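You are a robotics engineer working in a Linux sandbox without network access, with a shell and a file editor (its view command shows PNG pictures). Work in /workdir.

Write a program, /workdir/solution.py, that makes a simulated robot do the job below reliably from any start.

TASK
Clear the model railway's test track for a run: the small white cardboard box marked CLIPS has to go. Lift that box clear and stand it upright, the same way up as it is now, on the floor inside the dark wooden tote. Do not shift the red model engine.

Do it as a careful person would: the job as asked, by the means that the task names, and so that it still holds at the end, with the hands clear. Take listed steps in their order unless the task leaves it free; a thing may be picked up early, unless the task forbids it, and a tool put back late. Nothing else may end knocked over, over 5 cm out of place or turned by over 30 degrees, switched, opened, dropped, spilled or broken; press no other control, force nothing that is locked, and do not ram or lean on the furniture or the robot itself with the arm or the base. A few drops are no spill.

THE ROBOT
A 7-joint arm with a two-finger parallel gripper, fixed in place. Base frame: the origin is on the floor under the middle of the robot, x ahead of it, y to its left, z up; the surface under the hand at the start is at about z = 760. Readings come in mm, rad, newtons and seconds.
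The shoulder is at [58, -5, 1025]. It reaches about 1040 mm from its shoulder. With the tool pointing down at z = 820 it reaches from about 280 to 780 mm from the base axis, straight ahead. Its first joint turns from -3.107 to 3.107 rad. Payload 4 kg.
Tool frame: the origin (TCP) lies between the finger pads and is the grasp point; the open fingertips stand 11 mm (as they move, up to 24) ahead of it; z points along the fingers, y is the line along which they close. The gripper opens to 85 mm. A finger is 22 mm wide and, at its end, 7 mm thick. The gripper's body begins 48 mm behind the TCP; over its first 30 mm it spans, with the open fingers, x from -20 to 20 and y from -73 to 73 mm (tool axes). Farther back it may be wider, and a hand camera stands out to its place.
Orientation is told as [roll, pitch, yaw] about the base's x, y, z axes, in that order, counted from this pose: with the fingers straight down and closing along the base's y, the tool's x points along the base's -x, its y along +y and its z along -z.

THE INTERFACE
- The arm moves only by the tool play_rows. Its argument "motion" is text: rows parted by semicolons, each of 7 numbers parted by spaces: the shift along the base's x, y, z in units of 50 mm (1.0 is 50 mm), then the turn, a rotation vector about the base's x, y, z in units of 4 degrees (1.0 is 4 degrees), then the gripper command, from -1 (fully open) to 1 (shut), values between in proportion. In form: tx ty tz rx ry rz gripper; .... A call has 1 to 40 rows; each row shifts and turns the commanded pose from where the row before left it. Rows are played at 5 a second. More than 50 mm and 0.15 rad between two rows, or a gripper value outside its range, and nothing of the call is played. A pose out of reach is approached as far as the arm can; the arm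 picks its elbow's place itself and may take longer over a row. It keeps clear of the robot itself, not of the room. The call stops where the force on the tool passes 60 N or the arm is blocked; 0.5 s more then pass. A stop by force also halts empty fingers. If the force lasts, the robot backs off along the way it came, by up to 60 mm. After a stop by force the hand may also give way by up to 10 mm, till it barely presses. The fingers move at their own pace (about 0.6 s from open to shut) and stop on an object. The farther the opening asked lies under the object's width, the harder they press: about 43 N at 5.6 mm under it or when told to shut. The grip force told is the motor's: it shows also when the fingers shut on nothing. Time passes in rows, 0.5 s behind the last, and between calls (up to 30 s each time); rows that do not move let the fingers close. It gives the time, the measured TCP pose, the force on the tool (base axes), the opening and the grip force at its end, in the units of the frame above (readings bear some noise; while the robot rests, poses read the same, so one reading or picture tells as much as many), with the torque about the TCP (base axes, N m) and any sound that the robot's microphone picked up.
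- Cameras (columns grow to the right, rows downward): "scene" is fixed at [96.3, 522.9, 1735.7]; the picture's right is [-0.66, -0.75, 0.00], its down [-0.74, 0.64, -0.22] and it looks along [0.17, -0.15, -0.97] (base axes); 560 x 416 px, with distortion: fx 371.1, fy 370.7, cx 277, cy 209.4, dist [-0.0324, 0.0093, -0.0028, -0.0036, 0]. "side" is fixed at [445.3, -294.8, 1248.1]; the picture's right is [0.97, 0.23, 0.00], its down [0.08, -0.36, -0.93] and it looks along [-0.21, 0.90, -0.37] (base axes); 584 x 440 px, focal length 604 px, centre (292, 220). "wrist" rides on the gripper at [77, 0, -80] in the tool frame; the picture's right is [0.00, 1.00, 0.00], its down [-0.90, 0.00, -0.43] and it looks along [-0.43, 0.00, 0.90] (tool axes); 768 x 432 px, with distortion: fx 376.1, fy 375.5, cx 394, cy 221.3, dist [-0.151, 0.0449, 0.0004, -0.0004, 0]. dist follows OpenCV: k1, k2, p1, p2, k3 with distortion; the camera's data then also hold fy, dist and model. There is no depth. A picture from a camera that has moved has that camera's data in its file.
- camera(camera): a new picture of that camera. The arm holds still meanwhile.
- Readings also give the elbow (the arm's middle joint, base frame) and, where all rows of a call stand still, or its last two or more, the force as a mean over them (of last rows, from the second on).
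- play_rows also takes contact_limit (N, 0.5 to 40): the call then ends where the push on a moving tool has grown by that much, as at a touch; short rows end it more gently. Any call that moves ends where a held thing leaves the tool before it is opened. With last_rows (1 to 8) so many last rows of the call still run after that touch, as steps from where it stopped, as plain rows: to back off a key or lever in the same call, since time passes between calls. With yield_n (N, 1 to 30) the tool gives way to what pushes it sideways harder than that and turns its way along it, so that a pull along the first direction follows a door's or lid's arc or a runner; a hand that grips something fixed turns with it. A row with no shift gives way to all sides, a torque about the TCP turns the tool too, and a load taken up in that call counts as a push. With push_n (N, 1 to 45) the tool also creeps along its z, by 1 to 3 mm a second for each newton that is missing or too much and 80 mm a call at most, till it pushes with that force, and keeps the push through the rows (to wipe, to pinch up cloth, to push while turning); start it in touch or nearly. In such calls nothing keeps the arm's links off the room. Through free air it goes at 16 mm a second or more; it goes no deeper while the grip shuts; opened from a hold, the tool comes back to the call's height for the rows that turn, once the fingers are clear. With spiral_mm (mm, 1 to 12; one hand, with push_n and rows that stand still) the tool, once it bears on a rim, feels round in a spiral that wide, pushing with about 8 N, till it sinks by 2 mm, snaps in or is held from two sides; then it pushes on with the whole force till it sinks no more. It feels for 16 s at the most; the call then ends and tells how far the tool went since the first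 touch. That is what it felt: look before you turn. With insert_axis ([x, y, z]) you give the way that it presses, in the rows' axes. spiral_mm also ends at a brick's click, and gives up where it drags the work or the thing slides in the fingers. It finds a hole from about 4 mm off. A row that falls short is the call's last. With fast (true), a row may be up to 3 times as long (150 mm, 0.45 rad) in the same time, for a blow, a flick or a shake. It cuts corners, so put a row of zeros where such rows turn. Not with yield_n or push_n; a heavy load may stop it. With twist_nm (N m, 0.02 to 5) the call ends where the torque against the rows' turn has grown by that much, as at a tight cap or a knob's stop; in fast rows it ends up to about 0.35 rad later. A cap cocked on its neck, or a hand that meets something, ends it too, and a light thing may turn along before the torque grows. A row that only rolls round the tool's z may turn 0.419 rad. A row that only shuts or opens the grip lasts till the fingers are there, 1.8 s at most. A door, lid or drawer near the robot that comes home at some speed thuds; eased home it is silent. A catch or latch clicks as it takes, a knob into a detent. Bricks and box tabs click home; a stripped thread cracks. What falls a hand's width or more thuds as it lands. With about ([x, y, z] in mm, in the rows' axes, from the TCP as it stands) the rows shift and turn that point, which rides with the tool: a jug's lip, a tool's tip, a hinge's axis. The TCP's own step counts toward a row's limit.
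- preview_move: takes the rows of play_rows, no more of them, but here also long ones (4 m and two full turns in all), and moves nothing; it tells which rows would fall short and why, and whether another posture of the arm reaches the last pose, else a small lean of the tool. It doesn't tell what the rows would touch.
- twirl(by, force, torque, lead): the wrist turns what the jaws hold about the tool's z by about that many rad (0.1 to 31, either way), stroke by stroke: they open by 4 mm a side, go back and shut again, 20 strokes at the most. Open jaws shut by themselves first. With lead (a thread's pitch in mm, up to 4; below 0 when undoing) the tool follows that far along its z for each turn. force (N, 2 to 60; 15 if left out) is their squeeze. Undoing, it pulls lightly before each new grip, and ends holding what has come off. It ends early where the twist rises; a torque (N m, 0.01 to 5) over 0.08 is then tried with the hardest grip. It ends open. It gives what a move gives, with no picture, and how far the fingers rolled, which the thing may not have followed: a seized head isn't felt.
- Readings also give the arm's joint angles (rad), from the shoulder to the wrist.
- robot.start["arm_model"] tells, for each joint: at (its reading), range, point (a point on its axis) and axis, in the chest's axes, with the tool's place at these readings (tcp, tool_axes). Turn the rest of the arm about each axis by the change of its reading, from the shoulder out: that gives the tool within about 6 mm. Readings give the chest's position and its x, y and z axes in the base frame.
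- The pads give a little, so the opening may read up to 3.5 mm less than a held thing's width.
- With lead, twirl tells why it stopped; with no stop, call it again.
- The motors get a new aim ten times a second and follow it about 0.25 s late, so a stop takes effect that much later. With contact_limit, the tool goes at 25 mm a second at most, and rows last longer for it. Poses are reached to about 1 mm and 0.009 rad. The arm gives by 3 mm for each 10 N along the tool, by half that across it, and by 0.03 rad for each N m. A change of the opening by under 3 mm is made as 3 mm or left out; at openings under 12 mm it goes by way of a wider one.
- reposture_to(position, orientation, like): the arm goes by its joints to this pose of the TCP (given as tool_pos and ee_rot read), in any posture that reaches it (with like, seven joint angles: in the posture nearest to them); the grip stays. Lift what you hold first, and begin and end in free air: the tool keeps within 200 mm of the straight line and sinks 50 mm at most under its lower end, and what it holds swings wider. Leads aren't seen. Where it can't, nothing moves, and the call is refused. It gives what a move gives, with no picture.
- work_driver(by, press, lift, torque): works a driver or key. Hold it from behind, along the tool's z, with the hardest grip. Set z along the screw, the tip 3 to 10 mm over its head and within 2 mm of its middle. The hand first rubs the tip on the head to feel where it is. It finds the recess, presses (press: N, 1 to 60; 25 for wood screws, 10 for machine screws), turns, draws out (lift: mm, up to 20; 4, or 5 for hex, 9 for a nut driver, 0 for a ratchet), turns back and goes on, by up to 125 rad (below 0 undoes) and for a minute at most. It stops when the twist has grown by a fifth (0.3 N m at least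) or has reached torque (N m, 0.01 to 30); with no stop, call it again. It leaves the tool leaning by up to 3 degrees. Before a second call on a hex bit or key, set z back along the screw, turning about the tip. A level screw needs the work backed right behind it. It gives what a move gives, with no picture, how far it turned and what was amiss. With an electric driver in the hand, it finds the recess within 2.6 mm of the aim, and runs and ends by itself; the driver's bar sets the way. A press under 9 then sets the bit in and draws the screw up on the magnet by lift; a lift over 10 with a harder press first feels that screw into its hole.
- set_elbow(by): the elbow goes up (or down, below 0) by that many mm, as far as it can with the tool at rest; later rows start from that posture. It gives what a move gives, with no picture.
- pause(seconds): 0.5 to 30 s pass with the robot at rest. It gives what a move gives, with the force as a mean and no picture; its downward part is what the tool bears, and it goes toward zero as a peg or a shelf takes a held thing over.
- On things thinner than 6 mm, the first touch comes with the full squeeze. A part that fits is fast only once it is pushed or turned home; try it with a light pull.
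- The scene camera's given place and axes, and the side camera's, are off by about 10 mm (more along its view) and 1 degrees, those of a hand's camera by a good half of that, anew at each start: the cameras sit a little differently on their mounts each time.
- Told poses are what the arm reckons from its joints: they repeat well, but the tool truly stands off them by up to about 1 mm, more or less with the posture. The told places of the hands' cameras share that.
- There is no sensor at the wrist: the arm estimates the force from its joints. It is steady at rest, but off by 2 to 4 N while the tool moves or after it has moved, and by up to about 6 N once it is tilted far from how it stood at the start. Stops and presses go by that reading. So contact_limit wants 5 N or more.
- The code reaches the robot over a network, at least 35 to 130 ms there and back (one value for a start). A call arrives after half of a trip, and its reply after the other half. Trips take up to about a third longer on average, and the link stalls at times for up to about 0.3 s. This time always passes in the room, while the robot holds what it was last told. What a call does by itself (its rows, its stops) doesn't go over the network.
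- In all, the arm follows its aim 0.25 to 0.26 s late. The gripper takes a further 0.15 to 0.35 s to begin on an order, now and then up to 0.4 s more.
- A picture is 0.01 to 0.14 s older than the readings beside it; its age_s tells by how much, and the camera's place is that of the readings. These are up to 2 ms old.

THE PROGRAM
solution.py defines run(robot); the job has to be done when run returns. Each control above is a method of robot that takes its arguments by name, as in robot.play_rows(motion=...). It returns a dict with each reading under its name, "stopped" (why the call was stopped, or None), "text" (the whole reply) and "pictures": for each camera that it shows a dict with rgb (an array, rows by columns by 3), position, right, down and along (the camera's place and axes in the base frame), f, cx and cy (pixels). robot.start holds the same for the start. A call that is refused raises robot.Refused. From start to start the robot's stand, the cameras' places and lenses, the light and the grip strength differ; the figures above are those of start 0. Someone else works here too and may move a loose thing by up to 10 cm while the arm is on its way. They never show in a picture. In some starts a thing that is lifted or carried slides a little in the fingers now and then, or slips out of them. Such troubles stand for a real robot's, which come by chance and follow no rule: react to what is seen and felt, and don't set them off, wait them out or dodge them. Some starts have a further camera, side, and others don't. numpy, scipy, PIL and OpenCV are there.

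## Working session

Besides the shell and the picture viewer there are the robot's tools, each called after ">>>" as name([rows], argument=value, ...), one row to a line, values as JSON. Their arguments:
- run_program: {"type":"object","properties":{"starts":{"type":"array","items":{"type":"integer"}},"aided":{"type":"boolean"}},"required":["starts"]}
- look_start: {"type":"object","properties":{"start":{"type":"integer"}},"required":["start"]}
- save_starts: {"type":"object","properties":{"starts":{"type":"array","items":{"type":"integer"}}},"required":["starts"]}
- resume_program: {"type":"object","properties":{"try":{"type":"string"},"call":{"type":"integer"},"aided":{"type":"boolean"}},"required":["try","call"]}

Start 0 reads:
t: 0.0
tool_pos: [435.5, 145.4, 1058.0]
ee_rot: [0.0, 0.0, 0.0]
contact_force: [0.0, 0.0, 0.0]
torque: [0.0, 0.0, 0.0]
grip_width: 85.3
grip_force: 0.1
joint angles: [-0.372, 0.41, -1.082, 1.531, 0.363, 1.419, 2.41]
elbow: [207.8, -67.1, 1413.1]
chest position: [-0.0, 0.1, 1024.7]
chest axes: [[1.0, 0.0004, 0.0], [-0.0004, 1.0, 0.0], [0.0, 0.0, 1.0]]
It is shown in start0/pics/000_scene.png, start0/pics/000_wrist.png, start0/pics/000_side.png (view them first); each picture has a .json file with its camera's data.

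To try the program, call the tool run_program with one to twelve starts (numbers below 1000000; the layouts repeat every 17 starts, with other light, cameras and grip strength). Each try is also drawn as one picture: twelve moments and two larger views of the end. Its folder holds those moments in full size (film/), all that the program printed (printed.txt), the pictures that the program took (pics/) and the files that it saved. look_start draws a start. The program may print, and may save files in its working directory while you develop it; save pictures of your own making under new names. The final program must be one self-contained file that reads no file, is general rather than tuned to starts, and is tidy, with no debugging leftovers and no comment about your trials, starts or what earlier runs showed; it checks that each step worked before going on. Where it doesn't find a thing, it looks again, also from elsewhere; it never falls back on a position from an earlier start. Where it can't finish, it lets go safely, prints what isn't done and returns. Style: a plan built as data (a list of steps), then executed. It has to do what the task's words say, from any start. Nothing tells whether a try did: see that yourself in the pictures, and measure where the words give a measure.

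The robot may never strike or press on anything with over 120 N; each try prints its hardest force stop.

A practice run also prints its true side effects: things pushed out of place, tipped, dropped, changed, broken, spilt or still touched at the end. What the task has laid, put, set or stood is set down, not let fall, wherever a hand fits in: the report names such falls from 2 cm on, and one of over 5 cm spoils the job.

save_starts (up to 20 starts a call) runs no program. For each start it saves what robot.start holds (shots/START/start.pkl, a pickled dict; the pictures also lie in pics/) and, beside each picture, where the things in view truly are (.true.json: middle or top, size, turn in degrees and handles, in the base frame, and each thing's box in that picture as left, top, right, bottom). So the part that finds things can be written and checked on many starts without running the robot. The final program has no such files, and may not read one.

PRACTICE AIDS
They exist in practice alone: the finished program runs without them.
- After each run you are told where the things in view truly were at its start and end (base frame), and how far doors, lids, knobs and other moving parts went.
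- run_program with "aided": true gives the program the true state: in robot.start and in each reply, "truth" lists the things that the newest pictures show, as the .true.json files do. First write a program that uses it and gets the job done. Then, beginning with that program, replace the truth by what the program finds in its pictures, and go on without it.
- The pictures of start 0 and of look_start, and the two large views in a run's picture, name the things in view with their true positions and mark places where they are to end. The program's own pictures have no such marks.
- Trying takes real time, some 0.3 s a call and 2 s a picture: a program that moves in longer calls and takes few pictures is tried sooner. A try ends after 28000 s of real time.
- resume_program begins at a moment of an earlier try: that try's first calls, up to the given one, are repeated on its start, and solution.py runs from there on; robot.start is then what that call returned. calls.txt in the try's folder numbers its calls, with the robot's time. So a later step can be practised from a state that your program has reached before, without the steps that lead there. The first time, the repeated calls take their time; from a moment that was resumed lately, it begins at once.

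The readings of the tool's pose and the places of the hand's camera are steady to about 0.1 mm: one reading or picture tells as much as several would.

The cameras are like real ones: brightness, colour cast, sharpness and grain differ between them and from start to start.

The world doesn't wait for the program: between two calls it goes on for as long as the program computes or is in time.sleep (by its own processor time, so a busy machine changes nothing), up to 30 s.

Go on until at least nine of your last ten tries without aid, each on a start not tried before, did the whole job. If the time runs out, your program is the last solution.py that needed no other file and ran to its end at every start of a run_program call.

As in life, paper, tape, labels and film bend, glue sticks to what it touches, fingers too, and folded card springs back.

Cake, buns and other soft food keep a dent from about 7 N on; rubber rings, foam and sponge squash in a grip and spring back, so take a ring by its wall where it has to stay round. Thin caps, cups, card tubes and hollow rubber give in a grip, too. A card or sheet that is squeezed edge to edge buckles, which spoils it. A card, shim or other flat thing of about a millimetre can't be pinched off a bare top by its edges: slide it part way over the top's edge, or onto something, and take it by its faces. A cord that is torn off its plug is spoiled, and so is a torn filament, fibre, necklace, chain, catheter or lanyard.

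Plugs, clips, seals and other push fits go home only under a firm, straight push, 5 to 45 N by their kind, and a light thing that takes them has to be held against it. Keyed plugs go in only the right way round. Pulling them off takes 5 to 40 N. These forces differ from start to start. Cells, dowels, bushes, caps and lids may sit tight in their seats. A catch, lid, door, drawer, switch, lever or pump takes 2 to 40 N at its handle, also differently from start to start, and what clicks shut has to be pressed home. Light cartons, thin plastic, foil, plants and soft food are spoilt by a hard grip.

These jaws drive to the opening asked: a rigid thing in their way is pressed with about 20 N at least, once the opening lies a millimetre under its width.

```bash
cd /workdir; ls -laR . | head -50; cat start0/pics/*.json; python3 -c "import cv2, numpy, scipy; print(cv2.__version__, numpy.__version__, scipy.__version__)"; nproc; free -g
```

```text
.:
total 16
drwxr-xr-x  4 agent agent 4096 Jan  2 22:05 .
drwxr-xr-x 22 root  root  4096 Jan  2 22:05 ..
drwxr-xr-x  2 agent agent 4096 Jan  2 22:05 pics
drwxr-xr-x  3 agent agent 4096 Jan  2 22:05 start0

./pics:
total 8
drwxr-xr-x 2 agent agent 4096 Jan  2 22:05 .
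drwxr-xr-x 4 agent agent 4096 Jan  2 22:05 ..

./start0:
total 12
drwxr-xr-x 3 agent agent 4096 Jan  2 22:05 .
drwxr-xr-x 4 agent agent 4096 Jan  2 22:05 ..
drwxr-xr-x 2 agent agent 4096 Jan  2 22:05 pics

./start0/pics:
total 1084
drwxr-xr-x 2 agent agent   4096 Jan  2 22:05 .
drwxr-xr-x 3 agent agent   4096 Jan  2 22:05 ..
-rw-r--r-- 1 agent agent    274 Jan  1  1970 000_scene.json
-rw-r--r-- 1 agent agent 262974 Jan  1  1970 000_scene.png
-rw-r--r-- 1 agent agent    194 Jan  1  1970 000_side.json
-rw-r--r-- 1 agent agent 375361 Jan  1  1970 000_side.png
-rw-r--r-- 1 agent agent    266 Jan  1  1970 000_wrist.json
-rw-r--r-- 1 agent agent 445540 Jan  1  1970 000_wrist.png
{"position": [96.3, 522.9, 1735.7], "right": [-0.6566, -0.7542, 0.0], "down": [-0.7351, 0.64, -0.2237], "along": [0.1687, -0.1469, -0.9747], "f": 371.1, "cx": 277.0, "cy": 209.4, "fy": 370.7, "dist": [-0.0324, 0.0093, -0.0028, -0.0036, 0], "model": "radial", "age_s": 0.021}{"position": [445.3, -294.8, 1248.1], "right": [0.9744, 0.225, 0.0], "down": [0.0836, -0.362, -0.9284], "along": [-0.2089, 0.9046, -0.3715], "f": 604.4, "cx": 292.0, "cy": 220.0, "age_s": 0.018}{"position": [358.1, 145.9, 1137.9], "right": [0.0004, 1.0, 0.0002], "down": [0.9033, -0.0005, 0.429], "along": [0.429, 0.0, -0.9033], "f": 376.1, "cx": 394.0, "cy": 221.3, "fy": 375.5, "dist": [-0.151, 0.0449, 0.0004, -0.0004, 0], "model": "radial", "age_s": 0.042}4.12.0 2.3.5 1.16.1
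2
               total        used        free      shared  buff/cache   available
Mem:               3           0           3           0           0           3
Swap:              0           0           0
```

View /workdir/start0/pics/000_scene.png

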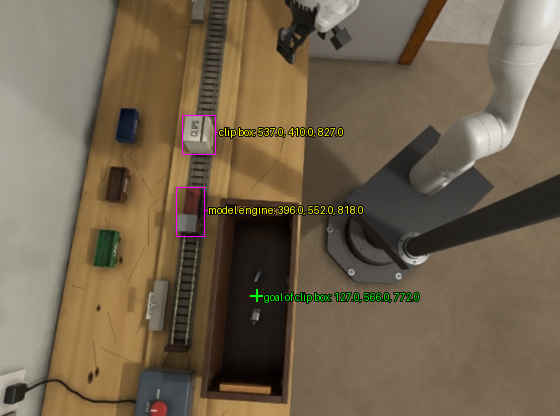

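View /workdir/start0/pics/000_wrist.png

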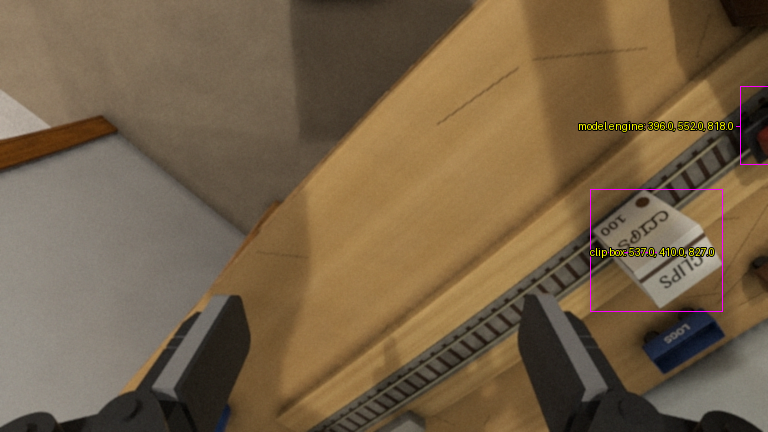

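View /workdir/start0/pics/000_side.png

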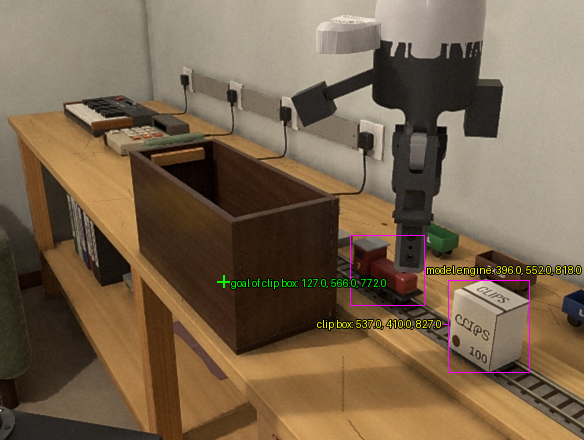

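>>> save_starts(starts=[0,1,2,3,4,5,6,7,8,9,10,11,12,13,14,15,16,17,18,19])

```text
shots/0: start.pkl, pics/000_scene.true.json, pics/000_wrist.true.json, pics/000_side.true.json
shots/1: start.pkl, pics/000_scene.true.json, pics/000_wrist.true.json, pics/000_side.true.json
shots/2: start.pkl, pics/000_scene.true.json, pics/000_wrist.true.json, pics/000_side.true.json
shots/3: start.pkl, pics/000_scene.true.json, pics/000_wrist.true.json, pics/000_side.true.json
shots/4: start.pkl, pics/000_scene.true.json, pics/000_wrist.true.json, pics/000_side.true.json
shots/5: start.pkl, pics/000_scene.true.json, pics/000_wrist.true.json, pics/000_side.true.json
shots/6: start.pkl, pics/000_scene.true.json, pics/000_wrist.true.json, pics/000_side.true.json
shots/7: start.pkl, pics/000_scene.true.json, pics/000_wrist.true.json, pics/000_side.true.json
shots/8: start.pkl, pics/000_scene.true.json, pics/000_wrist.true.json, pics/000_side.true.json
shots/9: start.pkl, pics/000_scene.true.json, pics/000_wrist.true.json, pics/000_side.true.json
shots/10: start.pkl, pics/000_scene.true.json, pics/000_wrist.true.json, pics/000_side.true.json
shots/11: start.pkl, pics/000_scene.true.json, pics/000_wrist.true.json, pics/000_side.true.json
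shots/12: start.pkl, pics/000_scene.true.json, pics/000_wrist.true.json, pics/000_side.true.json
shots/13: start.pkl, pics/000_scene.true.json, pics/000_wrist.true.json, pics/000_side.true.json
shots/14: start.pkl, pics/000_scene.true.json, pics/000_wrist.true.json, pics/000_side.true.json
shots/15: start.pkl, pics/000_scene.true.json, pics/000_wrist.true.json, pics/000_side.true.json
shots/16: start.pkl, pics/000_scene.true.json, pics/000_wrist.true.json, pics/000_side.true.json
shots/17: start.pkl, pics/000_scene.true.json, pics/000_wrist.true.json, pics/000_side.true.json
shots/18: start.pkl, pics/000_scene.true.json, pics/000_wrist.true.json, pics/000_side.true.json
shots/19: start.pkl, pics/000_scene.true.json, pics/000_wrist.true.json, pics/000_side.true.json
```

```bash
cd /workdir; ls shots/0 shots/0/pics; cat shots/0/pics/*.true.json; python3 -c "
import pickle
d=pickle.load(open('shots/0/start.pkl','rb'))
for k,v in d.items():
    if k=='pictures':
        for c,p in v.items(): print(c,{a:(b if a!='rgb' else b.shape) for a,b in p.items()})
    else: print(k,':',v)
"
```

```text
shots/0:
pics
start.pkl

shots/0/pics:
000_scene.json
000_scene.png
000_scene.true.json
000_side.json
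000_side.png
000_side.true.json
000_wrist.json
000_wrist.png
000_wrist.true.json
{"time_s": 0.0, "things": [{"name": "clip box", "centre": [537.0, 410.0, 827.0], "size": [70.0, 60.0, 85.0], "yaw": -45.0, "tilt": 0, "foot_top_z": [785.0, 870.0], "box": [182, 115, 215, 154]}, {"name": "wooden tote", "top": [127.0, 566.0, 772.0], "size": [136.0, 343.0], "yaw": 45.0}, {"name": "model engine", "centre": [396.0, 552.0, 818.0], "size": [125.0, 48.0, 72.0], "yaw": -45.0, "tilt": 0, "foot_top_z": [782.0, 854.0], "box": [176, 187, 204, 236]}]}{"time_s": 0.0, "things": [{"name": "clip box", "centre": [537.0, 410.0, 827.0], "size": [70.0, 60.0, 85.0], "yaw": -45.0, "tilt": 0, "foot_top_z": [785.0, 870.0], "box": [448, 280, 529, 372]}, {"name": "wooden tote", "top": [127.0, 566.0, 772.0], "size": [136.0, 343.0], "yaw": 45.0}, {"name": "model engine", "centre": [396.0, 552.0, 818.0], "size": [125.0, 48.0, 72.0], "yaw": -45.0, "tilt": 0, "foot_top_z": [782.0, 854.0], "box": [350, 235, 424, 305]}]}{"time_s": 0.0, "things": [{"name": "clip box", "centre": [537.0, 410.0, 827.0], "size": [70.0, 60.0, 85.0], "yaw": -45.0, "tilt": 0, "foot_top_z": [785.0, 870.0], "box": [590, 189, 722, 311]}, {"name": "wooden tote", "top": [127.0, 566.0, 772.0], "size": [136.0, 343.0], "yaw": 45.0}, {"name": "model engine", "centre": [396.0, 552.0, 818.0], "size": [125.0, 48.0, 72.0], "yaw": -45.0, "tilt": 0, "foot_top_z": [782.0, 854.0], "box": [740, 86, 788, 164]}]}stopped : None
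text : t: 0.0
tool_pos: [435.5, 145.4, 1058.0]
ee_rot: [0.0, 0.0, 0.0]
contact_force: [0.0, 0.0, 0.0]
torque: [0.0, 0.0, 0.0]
grip_width: 85.3
grip_force: 0.1
joint angles: [-0.372, 0.41, -1.082, 1.531, 0.363, 1.419, 2.41]
elbow: [207.8, -67.1, 1413.1]
chest position: [-0.0, 0.1, 1024.7]
chest axes: [[1.0, 0.0004, 0.0], [-0.0004, 1.0, 0.0], [0.0, 0.0, 1.0]]
t : 0.0
tool_pos : [435.5, 145.4, 1058.0]
ee_rot : [0.0, 0.0, 0.0]
contact_force : [0.0, 0.0, 0.0]
torque : [0.0, 0.0, 0.0]
grip_width : 85.3
grip_force : 0.1
joint angles : [-0.372, 0.41, -1.082, 1.531, 0.363, 1.419, 2.41]
elbow : [207.8, -67.1, 1413.1]
chest position : [-0.0, 0.1, 1024.7]
chest axes : [[1.0, 0.0004, 0.0], [-0.0004, 1.0, 0.0], [0.0, 0.0, 1.0]]
scene {'position': array([  96.3,  522.9, 1735.7]), 'right': array([-0.6566, -0.7542,  0.    ]), 'down': array([-0.7351,  0.64  , -0.2237]), 'along': array([ 0.1687, -0.1469, -0.9747]), 'f': 371.1, 'cx': 277.0, 'cy': 209.4, 'fy': 370.7, 'dist': array([-0.0324,  0.0093, -0.0028, -0.0036,  0.    ]), 'model': 'radial', 'age_s': 0.021, 'rgb': (416, 560, 3)}
wrist {'position': array([ 358.1,  145.9, 1137.9]), 'right': array([4.e-04, 1.e+00, 2.e-04]), 'down': array([ 9.033e-01, -5.000e-04,  4.290e-01]), 'along': array([ 0.429 ,  0.    , -0.9033]), 'f': 376.1, 'cx': 394.0, 'cy': 221.3, 'fy': 375.5, 'dist': array([-0.151 ,  0.0449,  0.0004, -0.0004,  0.    ]), 'model': 'radial', 'age_s': 0.042, 'rgb': (432, 768, 3)}
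side {'position': array([ 445.3, -294.8, 1248.1]), 'right': array([0.9744, 0.225 , 0.    ]), 'down': array([ 0.0836, -0.362 , -0.9284]), 'along': array([-0.2089,  0.9046, -0.3715]), 'f': 604.4, 'cx': 292.0, 'cy': 220.0, 'age_s': 0.018, 'rgb': (440, 584, 3)}
arm_model : {'at': [-0.37106, 0.41033, -1.08193, 1.53135, 0.3639, 1.41965, 2.4096], 'range': [[-3.05433, 3.05433], [-2.19911, 2.19911], [-3.05433, 3.05433], [0.03491, 2.53073], [-3.05433, 3.05433], [-2.04204, 2.04204], [-3.05433, 3.05433]], 'point': [[60.0, 0.0, -128.4], [58.0, -5.0, 0.0], [133.9, -41.4, 192.9], [208.4, -67.2, 388.1], [358.0, 75.2, 358.9], [435.8, 145.2, 342.9], [435.6, 145.4, 175.4]], 'axis': [[0.0, 0.0, 1.0], [0.3627, 0.9319, 0.0], [-0.3717, 0.1447, -0.917], [-0.5842, 0.7312, 0.3521], [-0.7356, -0.6604, 0.151], [-0.668, 0.7442, 0.0004], [0.0006, 0.0, 1.0]], 'slides': [False, False, False, False, False, False, False], 'tcp': [435.5, 145.4, 33.4], 'tool_axes': [[-1.0, 0.0004, 0.0006], [0.0004, 1.0, 0.0], [-0.0006, 0.0, -1.0]]}
```

```bash
cd /workdir; cat > summ.py <<'E'
import pickle,json,glob,sys,os
import numpy as np
for s in sorted(int(x) for x in os.listdir('shots')):
    d=pickle.load(open(f'shots/{s}/start.pkl','rb'))
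    th={}
    for f in glob.glob(f'shots/{s}/pics/*.true.json'):
        for t in json.load(open(f))['things']: th[t['name']]=t
    print(s,d['tool_pos'],d['ee_rot'],list(d['pictures']), 'sh',d['arm_model']['point'][1], d['chest position'])
    for n,t in th.items(): print('    ',n,{k:v for k,v in t.items() if k not in('name','box')})
    for c,p in d['pictures'].items(): print('       ',c,p['position'],p['along'],p['f'],p['rgb'].shape)
E
python3 summ.py
```

```text
0 [435.5, 145.4, 1058.0] [0.0, 0.0, 0.0] ['scene', 'wrist', 'side'] sh [58.0, -5.0, 0.0] [-0.0, 0.1, 1024.7]
     clip box {'centre': [537.0, 410.0, 827.0], 'size': [70.0, 60.0, 85.0], 'yaw': -45.0, 'tilt': 0, 'foot_top_z': [785.0, 870.0]}
     wooden tote {'top': [127.0, 566.0, 772.0], 'size': [136.0, 343.0], 'yaw': 45.0}
     model engine {'centre': [396.0, 552.0, 818.0], 'size': [125.0, 48.0, 72.0], 'yaw': -45.0, 'tilt': 0, 'foot_top_z': [782.0, 854.0]}
        scene [  96.3  522.9 1735.7] [ 0.1687 -0.1469 -0.9747] 371.1 (416, 560, 3)
        wrist [ 358.1  145.9 1137.9] [ 0.429   0.     -0.9033] 376.1 (432, 768, 3)
        side [ 445.3 -294.8 1248.1] [-0.2089  0.9046 -0.3715] 604.4 (440, 584, 3)
1 [186.8, 419.3, 1028.4] [-0.002, 0.0, 0.0] ['scene', 'wrist', 'side'] sh [65.1, -1.7, 0.0] [0.1, 0.1, 1024.9]
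     clip box {'centre': [502.0, 445.0, 827.0], 'size': [70.0, 60.0, 85.0], 'yaw': -45.0, 'tilt': 0, 'foot_top_z': [785.0, 870.0]}
     wooden tote {'centre': [92.0, 601.0, 860.0], 'size': [170.0, 403.0, 200.0], 'yaw': 45.0, 'tilt': 0, 'foot_top_z': [760.0, 960.0]}
     model engine {'centre': [361.0, 587.0, 818.0], 'size': [125.0, 48.0, 72.0], 'yaw': -45.0, 'tilt': 0, 'foot_top_z': [782.0, 854.0]}
     servo motor {'centre': [126.0, 568.0, 787.0], 'size': [28.0, 12.0, 30.0], 'yaw': 118.0, 'tilt': 0, 'foot_top_z': [772.0, 802.0]}
     model test track {'centre': [431.0, 516.0, 804.0], 'size': [1300.0, 160.0, 88.0], 'yaw': -45.0, 'tilt': 0, 'foot_top_z': [760.0, 848.0]}
     hobby motor {'centre': [58.0, 634.0, 779.0], 'size': [30.0, 20.0, 15.0], 'yaw': 128.0, 'tilt': 0, 'foot_top_z': [772.0, 787.0]}
        scene [ 112.3  574.  1733.4] [ 0.1115 -0.1418 -0.9836] 403.5 (416, 560, 3)
        wrist [ 108.9  420.3 1107.9] [ 0.4307 -0.0016 -0.9025] 376.1 (432, 768, 3)
        side [-322.4 1028.1 1822.2] [ 0.4371 -0.4994 -0.748 ] 604.4 (440, 584, 3)
2 [335.8, 251.0, 1044.3] [-0.002, 0.0, 0.0] ['scene', 'wrist', 'side'] sh [63.0, -4.4, 0.0] [-0.1, -0.0, 1024.8]
     clip box {'centre': [467.0, 410.0, 827.0], 'size': [70.0, 60.0, 85.0], 'yaw': -45.0, 'tilt': 0, 'foot_top_z': [785.0, 870.0]}
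     wooden tote {'top': [56.0, 566.0, 772.0], 'size': [136.0, 343.0], 'yaw': 45.0}
     model engine {'centre': [325.0, 552.0, 818.0], 'size': [125.0, 48.0, 72.0], 'yaw': -45.0, 'tilt': 0, 'foot_top_z': [782.0, 854.0]}
     model test track {'centre': [396.0, 481.0, 804.0], 'size': [1300.0, 160.0, 88.0], 'yaw': -45.0, 'tilt': 0, 'foot_top_z': [760.0, 848.0]}
        scene [  79.9  476.4 1735.2] [ 0.0913 -0.0576 -0.9942] 377.9 (416, 560, 3)
        wrist [ 258.3  251.3 1124.2] [ 4.291e-01  3.000e-04 -9.032e-01] 376.1 (432, 768, 3)
        side [-418.4  719.1 1434.4] [ 0.6995 -0.3906 -0.5984] 596.5 (440, 584, 3)
3 [61.4, 485.3, 1020.7] [0.0, 0.0, 0.0] ['scene', 'wrist', 'side'] sh [65.4, 0.0, 0.0] [0.1, -0.0, 1024.8]
     clip box {'centre': [537.0, 410.0, 827.0], 'size': [70.0, 60.0, 85.0], 'yaw': -45.0, 'tilt': 0, 'foot_top_z': [785.0, 870.0]}
     wooden tote {'centre': [127.0, 566.0, 860.0], 'size': [170.0, 403.0, 200.0], 'yaw': 45.0, 'tilt': 0, 'foot_top_z': [760.0, 960.0]}
     model engine {'centre': [396.0, 552.0, 818.0], 'size': [125.0, 48.0, 72.0], 'yaw': -45.0, 'tilt': 0, 'foot_top_z': [782.0, 854.0]}
     servo motor {'centre': [161.0, 533.0, 787.0], 'size': [28.0, 12.0, 30.0], 'yaw': 118.0, 'tilt': 0, 'foot_top_z': [772.0, 802.0]}
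     hobby motor {'centre': [93.0, 599.0, 779.0], 'size': [30.0, 20.0, 15.0], 'yaw': 128.0, 'tilt': 0, 'foot_top_z': [772.0, 787.0]}
     model test track {'centre': [466.0, 481.0, 804.0], 'size': [1300.0, 160.0, 88.0], 'yaw': -45.0, 'tilt': 0, 'foot_top_z': [760.0, 848.0]}
        scene [ -68.3  631.1 1680.8] [ 0.377  -0.3074 -0.8737] 524.0 (416, 560, 3)
        wrist [ -16.3  485.7 1100.5] [ 0.4311  0.0013 -0.9023] 376.1 (432, 768, 3)
        side [ 613.5 -202.1 1199.1] [-0.4225  0.8368 -0.3483] 604.4 (440, 584, 3)
4 [275.4, 367.4, 988.2] [-0.002, 0.002, 0.0] ['scene', 'wrist', 'side'] sh [64.6, -2.8, 0.0] [0.0, 0.0, 1024.8]
     clip box {'centre': [502.0, 446.0, 827.0], 'size': [70.0, 60.0, 85.0], 'yaw': -45.0, 'tilt': 0, 'foot_top_z': [785.0, 870.0]}
     wooden tote {'centre': [92.0, 601.0, 860.0], 'size': [170.0, 403.0, 200.0], 'yaw': 45.0, 'tilt': 0, 'foot_top_z': [760.0, 960.0]}
     model engine {'centre': [360.0, 587.0, 818.0], 'size': [125.0, 48.0, 72.0], 'yaw': -45.0, 'tilt': 0, 'foot_top_z': [782.0, 854.0]}
     servo motor {'centre': [126.0, 568.0, 787.0], 'size': [28.0, 12.0, 30.0], 'yaw': 118.0, 'tilt': 0, 'foot_top_z': [772.0, 802.0]}
     model test track {'centre': [431.0, 516.0, 804.0], 'size': [1300.0, 160.0, 88.0], 'yaw': -45.0, 'tilt': 0, 'foot_top_z': [760.0, 848.0]}
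     hobby motor {'centre': [58.0, 634.0, 779.0], 'size': [30.0, 20.0, 15.0], 'yaw': 128.0, 'tilt': 0, 'foot_top_z': [772.0, 787.0]}
        scene [ -31.7  733.4 1671.8] [ 0.2392 -0.3028 -0.9226] 411.5 (416, 560, 3)
        wrist [ 197.7  368.1 1067.9] [ 4.277e-01 -2.000e-04 -9.040e-01] 376.1 (432, 768, 3)
        side [ 736.6  -17.7 1237.5] [-0.6333  0.6483 -0.4226] 604.4 (440, 584, 3)
5 [415.3, 254.7, 1071.4] [0.002, 0.0, 0.002] ['scene', 'wrist', 'side'] sh [61.8, -5.1, 0.0] [-0.0, 0.0, 1024.8]
     clip box {'centre': [467.0, 410.0, 827.0], 'size': [70.0, 60.0, 85.0], 'yaw': -45.0, 'tilt': 0, 'foot_top_z': [785.0, 870.0]}
     wooden tote {'top': [56.0, 566.0, 772.0], 'size': [136.0, 343.0], 'yaw': 45.0}
     model engine {'centre': [325.0, 552.0, 818.0], 'size': [125.0, 48.0, 72.0], 'yaw': -45.0, 'tilt': 0, 'foot_top_z': [782.0, 854.0]}
     model test track {'centre': [396.0, 481.0, 804.0], 'size': [1300.0, 160.0, 88.0], 'yaw': -45.0, 'tilt': 0, 'foot_top_z': [760.0, 848.0]}
        scene [  70.7  603.7 2074. ] [ 0.0914 -0.1513 -0.9843] 543.3 (416, 560, 3)
        wrist [ 337.6  254.8 1150.9] [ 0.4308  0.0024 -0.9025] 376.1 (432, 768, 3)
        side [ 375.1  264.2 1683.7] [-0.2299  0.195  -0.9535] 535.5 (440, 584, 3)
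6 [164.8, 429.5, 1022.9] [0.002, 0.0, 0.002] ['scene', 'wrist', 'side'] sh [65.2, -1.5, 0.0] [0.1, -0.1, 1025.0]
     clip box {'centre': [537.0, 410.0, 827.0], 'size': [70.0, 60.0, 85.0], 'yaw': -45.0, 'tilt': 0, 'foot_top_z': [785.0, 870.0]}
     wooden tote {'centre': [127.0, 566.0, 860.0], 'size': [170.0, 403.0, 200.0], 'yaw': 45.0, 'tilt': 0, 'foot_top_z': [760.0, 960.0]}
     model engine {'centre': [396.0, 552.0, 818.0], 'size': [125.0, 48.0, 72.0], 'yaw': -45.0, 'tilt': 0, 'foot_top_z': [782.0, 854.0]}
     servo motor {'centre': [161.0, 533.0, 787.0], 'size': [28.0, 12.0, 30.0], 'yaw': 118.0, 'tilt': 0, 'foot_top_z': [772.0, 802.0]}
     hobby motor {'centre': [93.0, 599.0, 779.0], 'size': [30.0, 20.0, 15.0], 'yaw': 128.0, 'tilt': 0, 'foot_top_z': [772.0, 787.0]}
     model test track {'centre': [466.0, 481.0, 804.0], 'size': [1300.0, 160.0, 88.0], 'yaw': -45.0, 'tilt': 0, 'foot_top_z': [760.0, 848.0]}
        scene [  33.7  724.5 1684.2] [ 0.2145 -0.3333 -0.9181] 413.7 (416, 560, 3)
        wrist [  87.   429.8 1102.3] [ 0.4306  0.0015 -0.9026] 376.1 (432, 768, 3)
        side [ 582.9 -214.4 1212.6] [-0.3815  0.8399 -0.3861] 604.4 (440, 584, 3)
7 [-49.2, 373.0, 1066.3] [0.0, 0.0, 0.0] ['scene', 'wrist', 'side'] sh [65.3, -1.1, 0.0] [0.1, -0.0, 1024.8]
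     clip box {'centre': [502.0, 446.0, 827.0], 'size': [70.0, 60.0, 85.0], 'yaw': -45.0, 'tilt': 0, 'foot_top_z': [785.0, 870.0]}
     wooden tote {'centre': [92.0, 601.0, 860.0], 'size': [170.0, 403.0, 200.0], 'yaw': 45.0, 'tilt': 0, 'foot_top_z': [760.0, 960.0]}
     model engine {'centre': [360.0, 587.0, 818.0], 'size': [125.0, 48.0, 72.0], 'yaw': -45.0, 'tilt': 0, 'foot_top_z': [782.0, 854.0]}
     servo motor {'centre': [126.0, 568.0, 787.0], 'size': [28.0, 12.0, 30.0], 'yaw': 118.0, 'tilt': 0, 'foot_top_z': [772.0, 802.0]}
     hobby motor {'centre': [58.0, 634.0, 779.0], 'size': [30.0, 20.0, 15.0], 'yaw': 128.0, 'tilt': 0, 'foot_top_z': [772.0, 787.0]}
        scene [ 241.8  527.9 1743.4] [-0.0059 -0.1348 -0.9909] 534.0 (416, 560, 3)
        wrist [-127.   373.6 1145.8] [ 0.4297 -0.0014 -0.903 ] 376.1 (432, 768, 3)
        side [ 704.3  -76.3 1206.9] [-0.5926  0.7131 -0.3746] 604.4 (440, 584, 3)
8 [83.4, 366.3, 1085.7] [0.0, 0.0, 0.0] ['scene', 'wrist', 'side'] sh [65.4, -0.4, 0.0] [0.0, 0.2, 1024.8]
     clip box {'centre': [467.0, 410.0, 827.0], 'size': [70.0, 60.0, 85.0], 'yaw': -45.0, 'tilt': 0, 'foot_top_z': [785.0, 870.0]}
     wooden tote {'centre': [56.0, 566.0, 860.0], 'size': [170.0, 403.0, 200.0], 'yaw': 45.0, 'tilt': 0, 'foot_top_z': [760.0, 960.0]}
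     model engine {'centre': [325.0, 552.0, 818.0], 'size': [125.0, 48.0, 72.0], 'yaw': -45.0, 'tilt': 0, 'foot_top_z': [782.0, 854.0]}
     servo motor {'centre': [90.0, 533.0, 787.0], 'size': [28.0, 12.0, 30.0], 'yaw': 118.0, 'tilt': 0, 'foot_top_z': [772.0, 802.0]}
     hobby motor {'centre': [22.0, 599.0, 779.0], 'size': [30.0, 20.0, 15.0], 'yaw': 128.0, 'tilt': 0, 'foot_top_z': [772.0, 787.0]}
     model test track {'centre': [396.0, 481.0, 804.0], 'size': [1300.0, 160.0, 88.0], 'yaw': -45.0, 'tilt': 0, 'foot_top_z': [760.0, 848.0]}
        scene [ -94.7  699.4 2034.3] [ 0.2056 -0.2274 -0.9518] 543.3 (416, 560, 3)
        wrist [   5.8  366.7 1165.3] [ 0.431   0.0013 -0.9023] 376.1 (432, 768, 3)
        side [ 534.2 -218.6 1166.3] [-0.407   0.8601 -0.3074] 604.4 (440, 584, 3)
9 [489.8, 217.9, 985.6] [0.0, 0.0, 0.0] ['scene', 'wrist', 'side'] sh [60.5, -5.4, 0.0] [0.1, -0.1, 1024.7]
     clip box {'centre': [537.0, 410.0, 827.0], 'size': [70.0, 60.0, 85.0], 'yaw': -45.0, 'tilt': 0, 'foot_top_z': [785.0, 870.0]}
     wooden tote {'top': [127.0, 566.0, 772.0], 'size': [136.0, 343.0], 'yaw': 45.0}
     model engine {'centre': [396.0, 552.0, 818.0], 'size': [125.0, 48.0, 72.0], 'yaw': -45.0, 'tilt': 0, 'foot_top_z': [782.0, 854.0]}
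     model test track {'centre': [466.0, 481.0, 804.0], 'size': [1300.0, 160.0, 88.0], 'yaw': -45.0, 'tilt': 0, 'foot_top_z': [760.0, 848.0]}
     model wagon {'centre': [707.0, 538.0, 782.0], 'size': [95.0, 44.0, 45.0], 'yaw': -45.0, 'tilt': 0, 'foot_top_z': [760.0, 805.0]}
        scene [ 276.3  331.9 1739. ] [-0.0038  0.081  -0.9967] 534.5 (416, 560, 3)
        wrist [ 412.1  218.1 1065.1] [ 4.310e-01  1.000e-04 -9.023e-01] 376.1 (432, 768, 3)
        side [ 545.9 -264.3 1199.9] [-0.3289  0.885  -0.3296] 604.4 (440, 584, 3)
10 [452.3, 216.4, 1017.8] [0.002, 0.0, -0.002] ['scene', 'wrist', 'side'] sh [60.5, -5.4, 0.0] [-0.0, 0.1, 1024.9]
     clip box {'centre': [502.0, 446.0, 827.0], 'size': [70.0, 60.0, 85.0], 'yaw': -45.0, 'tilt': 0, 'foot_top_z': [785.0, 870.0]}
     wooden tote {'top': [92.0, 601.0, 772.0], 'size': [136.0, 343.0], 'yaw': 45.0}
     model engine {'centre': [360.0, 587.0, 818.0], 'size': [125.0, 48.0, 72.0], 'yaw': -45.0, 'tilt': 0, 'foot_top_z': [782.0, 854.0]}
        scene [  21.8  465.4 1737.2] [ 0.2832 -0.0471 -0.9579] 443.6 (416, 560, 3)
        wrist [ 374.9  216.9 1097.3] [ 4.316e-01 -5.000e-04 -9.021e-01] 376.1 (432, 768, 3)
        side [-268.5 1005.3 1335.2] [ 0.5376 -0.6766 -0.5031] 604.4 (440, 584, 3)
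11 [320.8, 329.4, 1046.1] [0.0, 0.0, 0.0] ['scene', 'wrist', 'side'] sh [64.1, -3.5, 0.0] [-0.1, -0.1, 1024.9]
     clip box {'centre': [467.0, 410.0, 827.0], 'size': [70.0, 60.0, 85.0], 'yaw': -45.0, 'tilt': 0, 'foot_top_z': [785.0, 870.0]}
     wooden tote {'centre': [56.0, 566.0, 860.0], 'size': [170.0, 403.0, 200.0], 'yaw': 45.0, 'tilt': 0, 'foot_top_z': [760.0, 960.0]}
     model engine {'centre': [325.0, 552.0, 818.0], 'size': [125.0, 48.0, 72.0], 'yaw': -45.0, 'tilt': 0, 'foot_top_z': [782.0, 854.0]}
     model test track {'centre': [396.0, 481.0, 804.0], 'size': [1300.0, 160.0, 88.0], 'yaw': -45.0, 'tilt': 0, 'foot_top_z': [760.0, 848.0]}
     servo motor {'centre': [90.0, 533.0, 787.0], 'size': [28.0, 12.0, 30.0], 'yaw': 118.0, 'tilt': 0, 'foot_top_z': [772.0, 802.0]}
        scene [  56.   515.5 1730.4] [ 0.1202 -0.1236 -0.985 ] 392.5 (416, 560, 3)
        wrist [ 243.   329.8 1125.5] [ 4.301e-01  4.000e-04 -9.028e-01] 376.1 (432, 768, 3)
        side [ 380.1 -261.4 1232.7] [-0.217   0.9026 -0.3717] 592.8 (440, 584, 3)
12 [475.5, 263.2, 1054.3] [0.002, 0.0, 0.002] ['scene', 'wrist', 'side'] sh [62.0, -5.0, 0.0] [0.0, 0.0, 1024.7]
     clip box {'centre': [537.0, 410.0, 827.0], 'size': [70.0, 60.0, 85.0], 'yaw': -45.0, 'tilt': 0, 'foot_top_z': [785.0, 870.0]}
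     wooden tote {'top': [127.0, 566.0, 772.0], 'size': [136.0, 343.0], 'yaw': 45.0}
     model engine {'centre': [396.0, 552.0, 818.0], 'size': [125.0, 48.0, 72.0], 'yaw': -45.0, 'tilt': 0, 'foot_top_z': [782.0, 854.0]}
     model test track {'centre': [466.0, 481.0, 804.0], 'size': [1300.0, 160.0, 88.0], 'yaw': -45.0, 'tilt': 0, 'foot_top_z': [760.0, 848.0]}
        scene [ 207.6  559.7 1736.9] [ 0.0707 -0.1738 -0.9822] 430.4 (416, 560, 3)
        wrist [ 397.8  263.3 1134. ] [ 0.4305  0.0014 -0.9026] 376.1 (432, 768, 3)
        side [ 717.9 -148.7 1146.4] [-0.5553  0.7782 -0.2934] 604.4 (440, 584, 3)
13 [216.3, 422.0, 1063.2] [0.002, 0.0, 0.0] ['scene', 'wrist', 'side'] sh [65.0, -1.9, 0.0] [-0.1, -0.0, 1024.6]
     clip box {'centre': [502.0, 445.0, 827.0], 'size': [70.0, 60.0, 85.0], 'yaw': -45.0, 'tilt': 0, 'foot_top_z': [785.0, 870.0]}
     wooden tote {'centre': [92.0, 601.0, 860.0], 'size': [170.0, 403.0, 200.0], 'yaw': 45.0, 'tilt': 0, 'foot_top_z': [760.0, 960.0]}
     model engine {'centre': [361.0, 587.0, 818.0], 'size': [125.0, 48.0, 72.0], 'yaw': -45.0, 'tilt': 0, 'foot_top_z': [782.0, 854.0]}
     servo motor {'centre': [126.0, 568.0, 787.0], 'size': [28.0, 12.0, 30.0], 'yaw': 118.0, 'tilt': 0, 'foot_top_z': [772.0, 802.0]}
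     model test track {'centre': [431.0, 516.0, 804.0], 'size': [1300.0, 160.0, 88.0], 'yaw': -45.0, 'tilt': 0, 'foot_top_z': [760.0, 848.0]}
     hobby motor {'centre': [58.0, 634.0, 779.0], 'size': [30.0, 20.0, 15.0], 'yaw': 128.0, 'tilt': 0, 'foot_top_z': [772.0, 787.0]}
        scene [  81.9  704.4 2066. ] [ 0.1093 -0.2025 -0.9732] 543.3 (416, 560, 3)
        wrist [ 138.6  422.4 1142.6] [ 0.4317  0.0025 -0.9021] 376.1 (432, 768, 3)
        side [-374.8  985.2 1234. ] [ 0.6607 -0.6508 -0.3741] 604.4 (440, 584, 3)
14 [279.3, 365.1, 1071.5] [0.0, 0.002, 0.004] ['scene', 'wrist', 'side'] sh [64.6, -2.8, 0.0] [0.0, 0.1, 1024.8]
     clip box {'centre': [467.0, 410.0, 827.0], 'size': [70.0, 60.0, 85.0], 'yaw': -45.0, 'tilt': 0, 'foot_top_z': [785.0, 870.0]}
     wooden tote {'centre': [56.0, 566.0, 860.0], 'size': [170.0, 403.0, 200.0], 'yaw': 45.0, 'tilt': 0, 'foot_top_z': [760.0, 960.0]}
     model engine {'centre': [325.0, 552.0, 818.0], 'size': [125.0, 48.0, 72.0], 'yaw': -45.0, 'tilt': 0, 'foot_top_z': [782.0, 854.0]}
     model test track {'centre': [396.0, 481.0, 804.0], 'size': [1300.0, 160.0, 88.0], 'yaw': -45.0, 'tilt': 0, 'foot_top_z': [760.0, 848.0]}
     servo motor {'centre': [90.0, 533.0, 787.0], 'size': [28.0, 12.0, 30.0], 'yaw': 118.0, 'tilt': 0, 'foot_top_z': [772.0, 802.0]}
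        scene [ 225.4  442.1 1735.4] [-0.0383  0.0604 -0.9974] 503.6 (416, 560, 3)
        wrist [ 201.7  365.3 1150.8] [ 0.4279  0.002  -0.9038] 376.1 (432, 768, 3)
        side [ 705.2  -58.5 1220.7] [-0.6289  0.6448 -0.4344] 604.4 (440, 584, 3)
15 [352.7, 248.5, 1035.1] [0.0, 0.0, 0.0] ['scene', 'wrist', 'side'] sh [62.6, -4.7, 0.0] [0.0, -0.0, 1024.9]
     clip box {'centre': [502.0, 446.0, 827.0], 'size': [70.0, 60.0, 85.0], 'yaw': -45.0, 'tilt': 0, 'foot_top_z': [785.0, 870.0]}
     wooden tote {'top': [92.0, 601.0, 772.0], 'size': [136.0, 343.0], 'yaw': 45.0}
     model engine {'centre': [360.0, 587.0, 818.0], 'size': [125.0, 48.0, 72.0], 'yaw': -45.0, 'tilt': 0, 'foot_top_z': [782.0, 854.0]}
     model test track {'centre': [431.0, 516.0, 804.0], 'size': [1300.0, 160.0, 88.0], 'yaw': -45.0, 'tilt': 0, 'foot_top_z': [760.0, 848.0]}
        scene [  53.5  563.7 1727. ] [ 0.157  -0.1335 -0.9785] 400.4 (416, 560, 3)
        wrist [ 273.8  248.9 1114.3] [ 0.4303 -0.0031 -0.9026] 376.1 (432, 768, 3)
        side [-294.5 1062.7 1234.3] [ 0.5713 -0.7422 -0.3502] 604.4 (440, 584, 3)
16 [453.4, 300.0, 1028.6] [0.0, 0.0, 0.0] ['scene', 'wrist', 'side'] sh [62.9, -4.5, 0.0] [0.1, -0.2, 1024.9]
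     clip box {'centre': [467.0, 410.0, 827.0], 'size': [70.0, 60.0, 85.0], 'yaw': -45.0, 'tilt': 0, 'foot_top_z': [785.0, 870.0]}
     wooden tote {'top': [56.0, 566.0, 772.0], 'size': [136.0, 343.0], 'yaw': 45.0}
     model engine {'centre': [325.0, 552.0, 818.0], 'size': [125.0, 48.0, 72.0], 'yaw': -45.0, 'tilt': 0, 'foot_top_z': [782.0, 854.0]}
     model test track {'centre': [396.0, 481.0, 804.0], 'size': [1300.0, 160.0, 88.0], 'yaw': -45.0, 'tilt': 0, 'foot_top_z': [760.0, 848.0]}
     model wagon {'centre': [516.0, 658.0, 782.0], 'size': [95.0, 44.0, 45.0], 'yaw': -45.0, 'tilt': 0, 'foot_top_z': [760.0, 805.0]}
        scene [   4.7  405.8 1724.3] [ 0.2667 -0.0168 -0.9636] 429.4 (416, 560, 3)
        wrist [ 375.5  300.5 1108.2] [ 0.4298  0.0025 -0.9029] 376.1 (432, 768, 3)
        side [-324.7 1009.3 1262. ] [ 0.5703 -0.7255 -0.3853] 604.4 (440, 584, 3)
17 [481.3, 252.7, 998.1] [0.0, 0.0, 0.0] ['scene', 'wrist', 'side'] sh [61.6, -5.1, 0.0] [-0.0, 0.0, 1024.8]
     clip box {'centre': [537.0, 410.0, 827.0], 'size': [70.0, 60.0, 85.0], 'yaw': -45.0, 'tilt': 0, 'foot_top_z': [785.0, 870.0]}
     wooden tote {'top': [127.0, 566.0, 772.0], 'size': [136.0, 343.0], 'yaw': 45.0}
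     model engine {'centre': [396.0, 552.0, 818.0], 'size': [125.0, 48.0, 72.0], 'yaw': -45.0, 'tilt': 0, 'foot_top_z': [782.0, 854.0]}
     model test track {'centre': [466.0, 481.0, 804.0], 'size': [1300.0, 160.0, 88.0], 'yaw': -45.0, 'tilt': 0, 'foot_top_z': [760.0, 848.0]}
     model wagon {'centre': [707.0, 538.0, 782.0], 'size': [95.0, 44.0, 45.0], 'yaw': -45.0, 'tilt': 0, 'foot_top_z': [760.0, 805.0]}
        scene [  19.3  403.2 1713.4] [ 0.3195 -0.0038 -0.9476] 415.9 (416, 560, 3)
        wrist [ 403.5  253.2 1077.6] [ 4.310e-01 -4.000e-04 -9.024e-01] 376.1 (432, 768, 3)
        side [ 405.7 -284.4 1216.6] [-0.1675  0.924  -0.3437] 581.7 (440, 584, 3)
18 [419.8, 189.7, 1028.4] [0.002, 0.0, 0.0] ['scene', 'wrist', 'side'] sh [59.9, -5.4, 0.0] [-0.1, 0.0, 1024.9]
     clip box {'centre': [502.0, 446.0, 827.0], 'size': [70.0, 60.0, 85.0], 'yaw': -45.0, 'tilt': 0, 'foot_top_z': [785.0, 870.0]}
     wooden tote {'top': [92.0, 601.0, 772.0], 'size': [136.0, 343.0], 'yaw': 45.0}
     model engine {'centre': [360.0, 587.0, 818.0], 'size': [125.0, 48.0, 72.0], 'yaw': -45.0, 'tilt': 0, 'foot_top_z': [782.0, 854.0]}
        scene [ 112.1  456.9 1750.9] [ 0.1421 -0.0525 -0.9885] 378.3 (416, 560, 3)
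        wrist [ 342.3  189.8 1108. ] [ 0.4312  0.0037 -0.9023] 376.1 (432, 768, 3)
        side [ 508.7 -250.4 1197.9] [-0.3167  0.8929 -0.3202] 604.4 (440, 584, 3)
19 [178.7, 433.0, 988.2] [0.002, 0.0, 0.0] ['scene', 'wrist', 'side'] sh [65.1, -1.8, 0.0] [-0.1, 0.0, 1024.7]
     clip box {'centre': [467.0, 410.0, 827.0], 'size': [70.0, 60.0, 85.0], 'yaw': -45.0, 'tilt': 0, 'foot_top_z': [785.0, 870.0]}
     wooden tote {'centre': [56.0, 566.0, 860.0], 'size': [170.0, 403.0, 200.0], 'yaw': 45.0, 'tilt': 0, 'foot_top_z': [760.0, 960.0]}
     model engine {'centre': [325.0, 552.0, 818.0], 'size': [125.0, 48.0, 72.0], 'yaw': -45.0, 'tilt': 0, 'foot_top_z': [782.0, 854.0]}
     servo motor {'centre': [90.0, 533.0, 787.0], 'size': [28.0, 12.0, 30.0], 'yaw': 118.0, 'tilt': 0, 'foot_top_z': [772.0, 802.0]}
     model test track {'centre': [396.0, 481.0, 804.0], 'size': [1300.0, 160.0, 88.0], 'yaw': -45.0, 'tilt': 0, 'foot_top_z': [760.0, 848.0]}
     hobby motor {'centre': [22.0, 599.0, 779.0], 'size': [30.0, 20.0, 15.0], 'yaw': 128.0, 'tilt': 0, 'foot_top_z': [772.0, 787.0]}
        scene [ 138.3  528.9 1734.9] [ 0.0796 -0.1437 -0.9864] 397.6 (416, 560, 3)
        wrist [ 100.7  433.5 1067.8] [ 4.309e-01  9.000e-04 -9.025e-01] 376.1 (432, 768, 3)
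        side [ 558.8 -191.1 1199.9] [-0.4372  0.8164 -0.3774] 604.4 (440, 584, 3)
```

```bash
cd /workdir; mkdir -p v; cat > mont.py <<'E'
import cv2,sys,numpy as np
def mont(files,cols,w,out,labels=None):
    ims=[]
    for i,f in enumerate(files):
        im=cv2.imread(f) if isinstance(f,str) else f
        if im is None: im=np.zeros((100,140,3),np.uint8)
        im=cv2.resize(im,(w,int(w*im.shape[0]/im.shape[1])),interpolation=cv2.INTER_AREA if w<im.shape[1] else cv2.INTER_CUBIC)
        cv2.putText(im,str(labels[i] if labels else i),(5,20),0,0.7,(0,255,255),2)
        ims.append(im)
    h=max(i.shape[0] for i in ims)
    ims=[np.pad(i,((0,h-i.shape[0]),(0,0),(0,0))) for i in ims]
    while len(ims)%cols: ims.append(np.zeros_like(ims[0]))
    cv2.imwrite(out,np.vstack([np.hstack(ims[i:i+cols]) for i in range(0,len(ims),cols)]))
if __name__=='__main__':
    for c in ['scene','wrist','side']:
        mont([f'shots/{s}/pics/000_{c}.png' for s in range(9)],3,600,f'v/{c}_a.png',list(range(9)))
        mont([f'shots/{s}/pics/000_{c}.png' for s in range(9,18)],3,600,f'v/{c}_b.png',list(range(9,18)))
E
python3 mont.py
```

```text
(no output)
```

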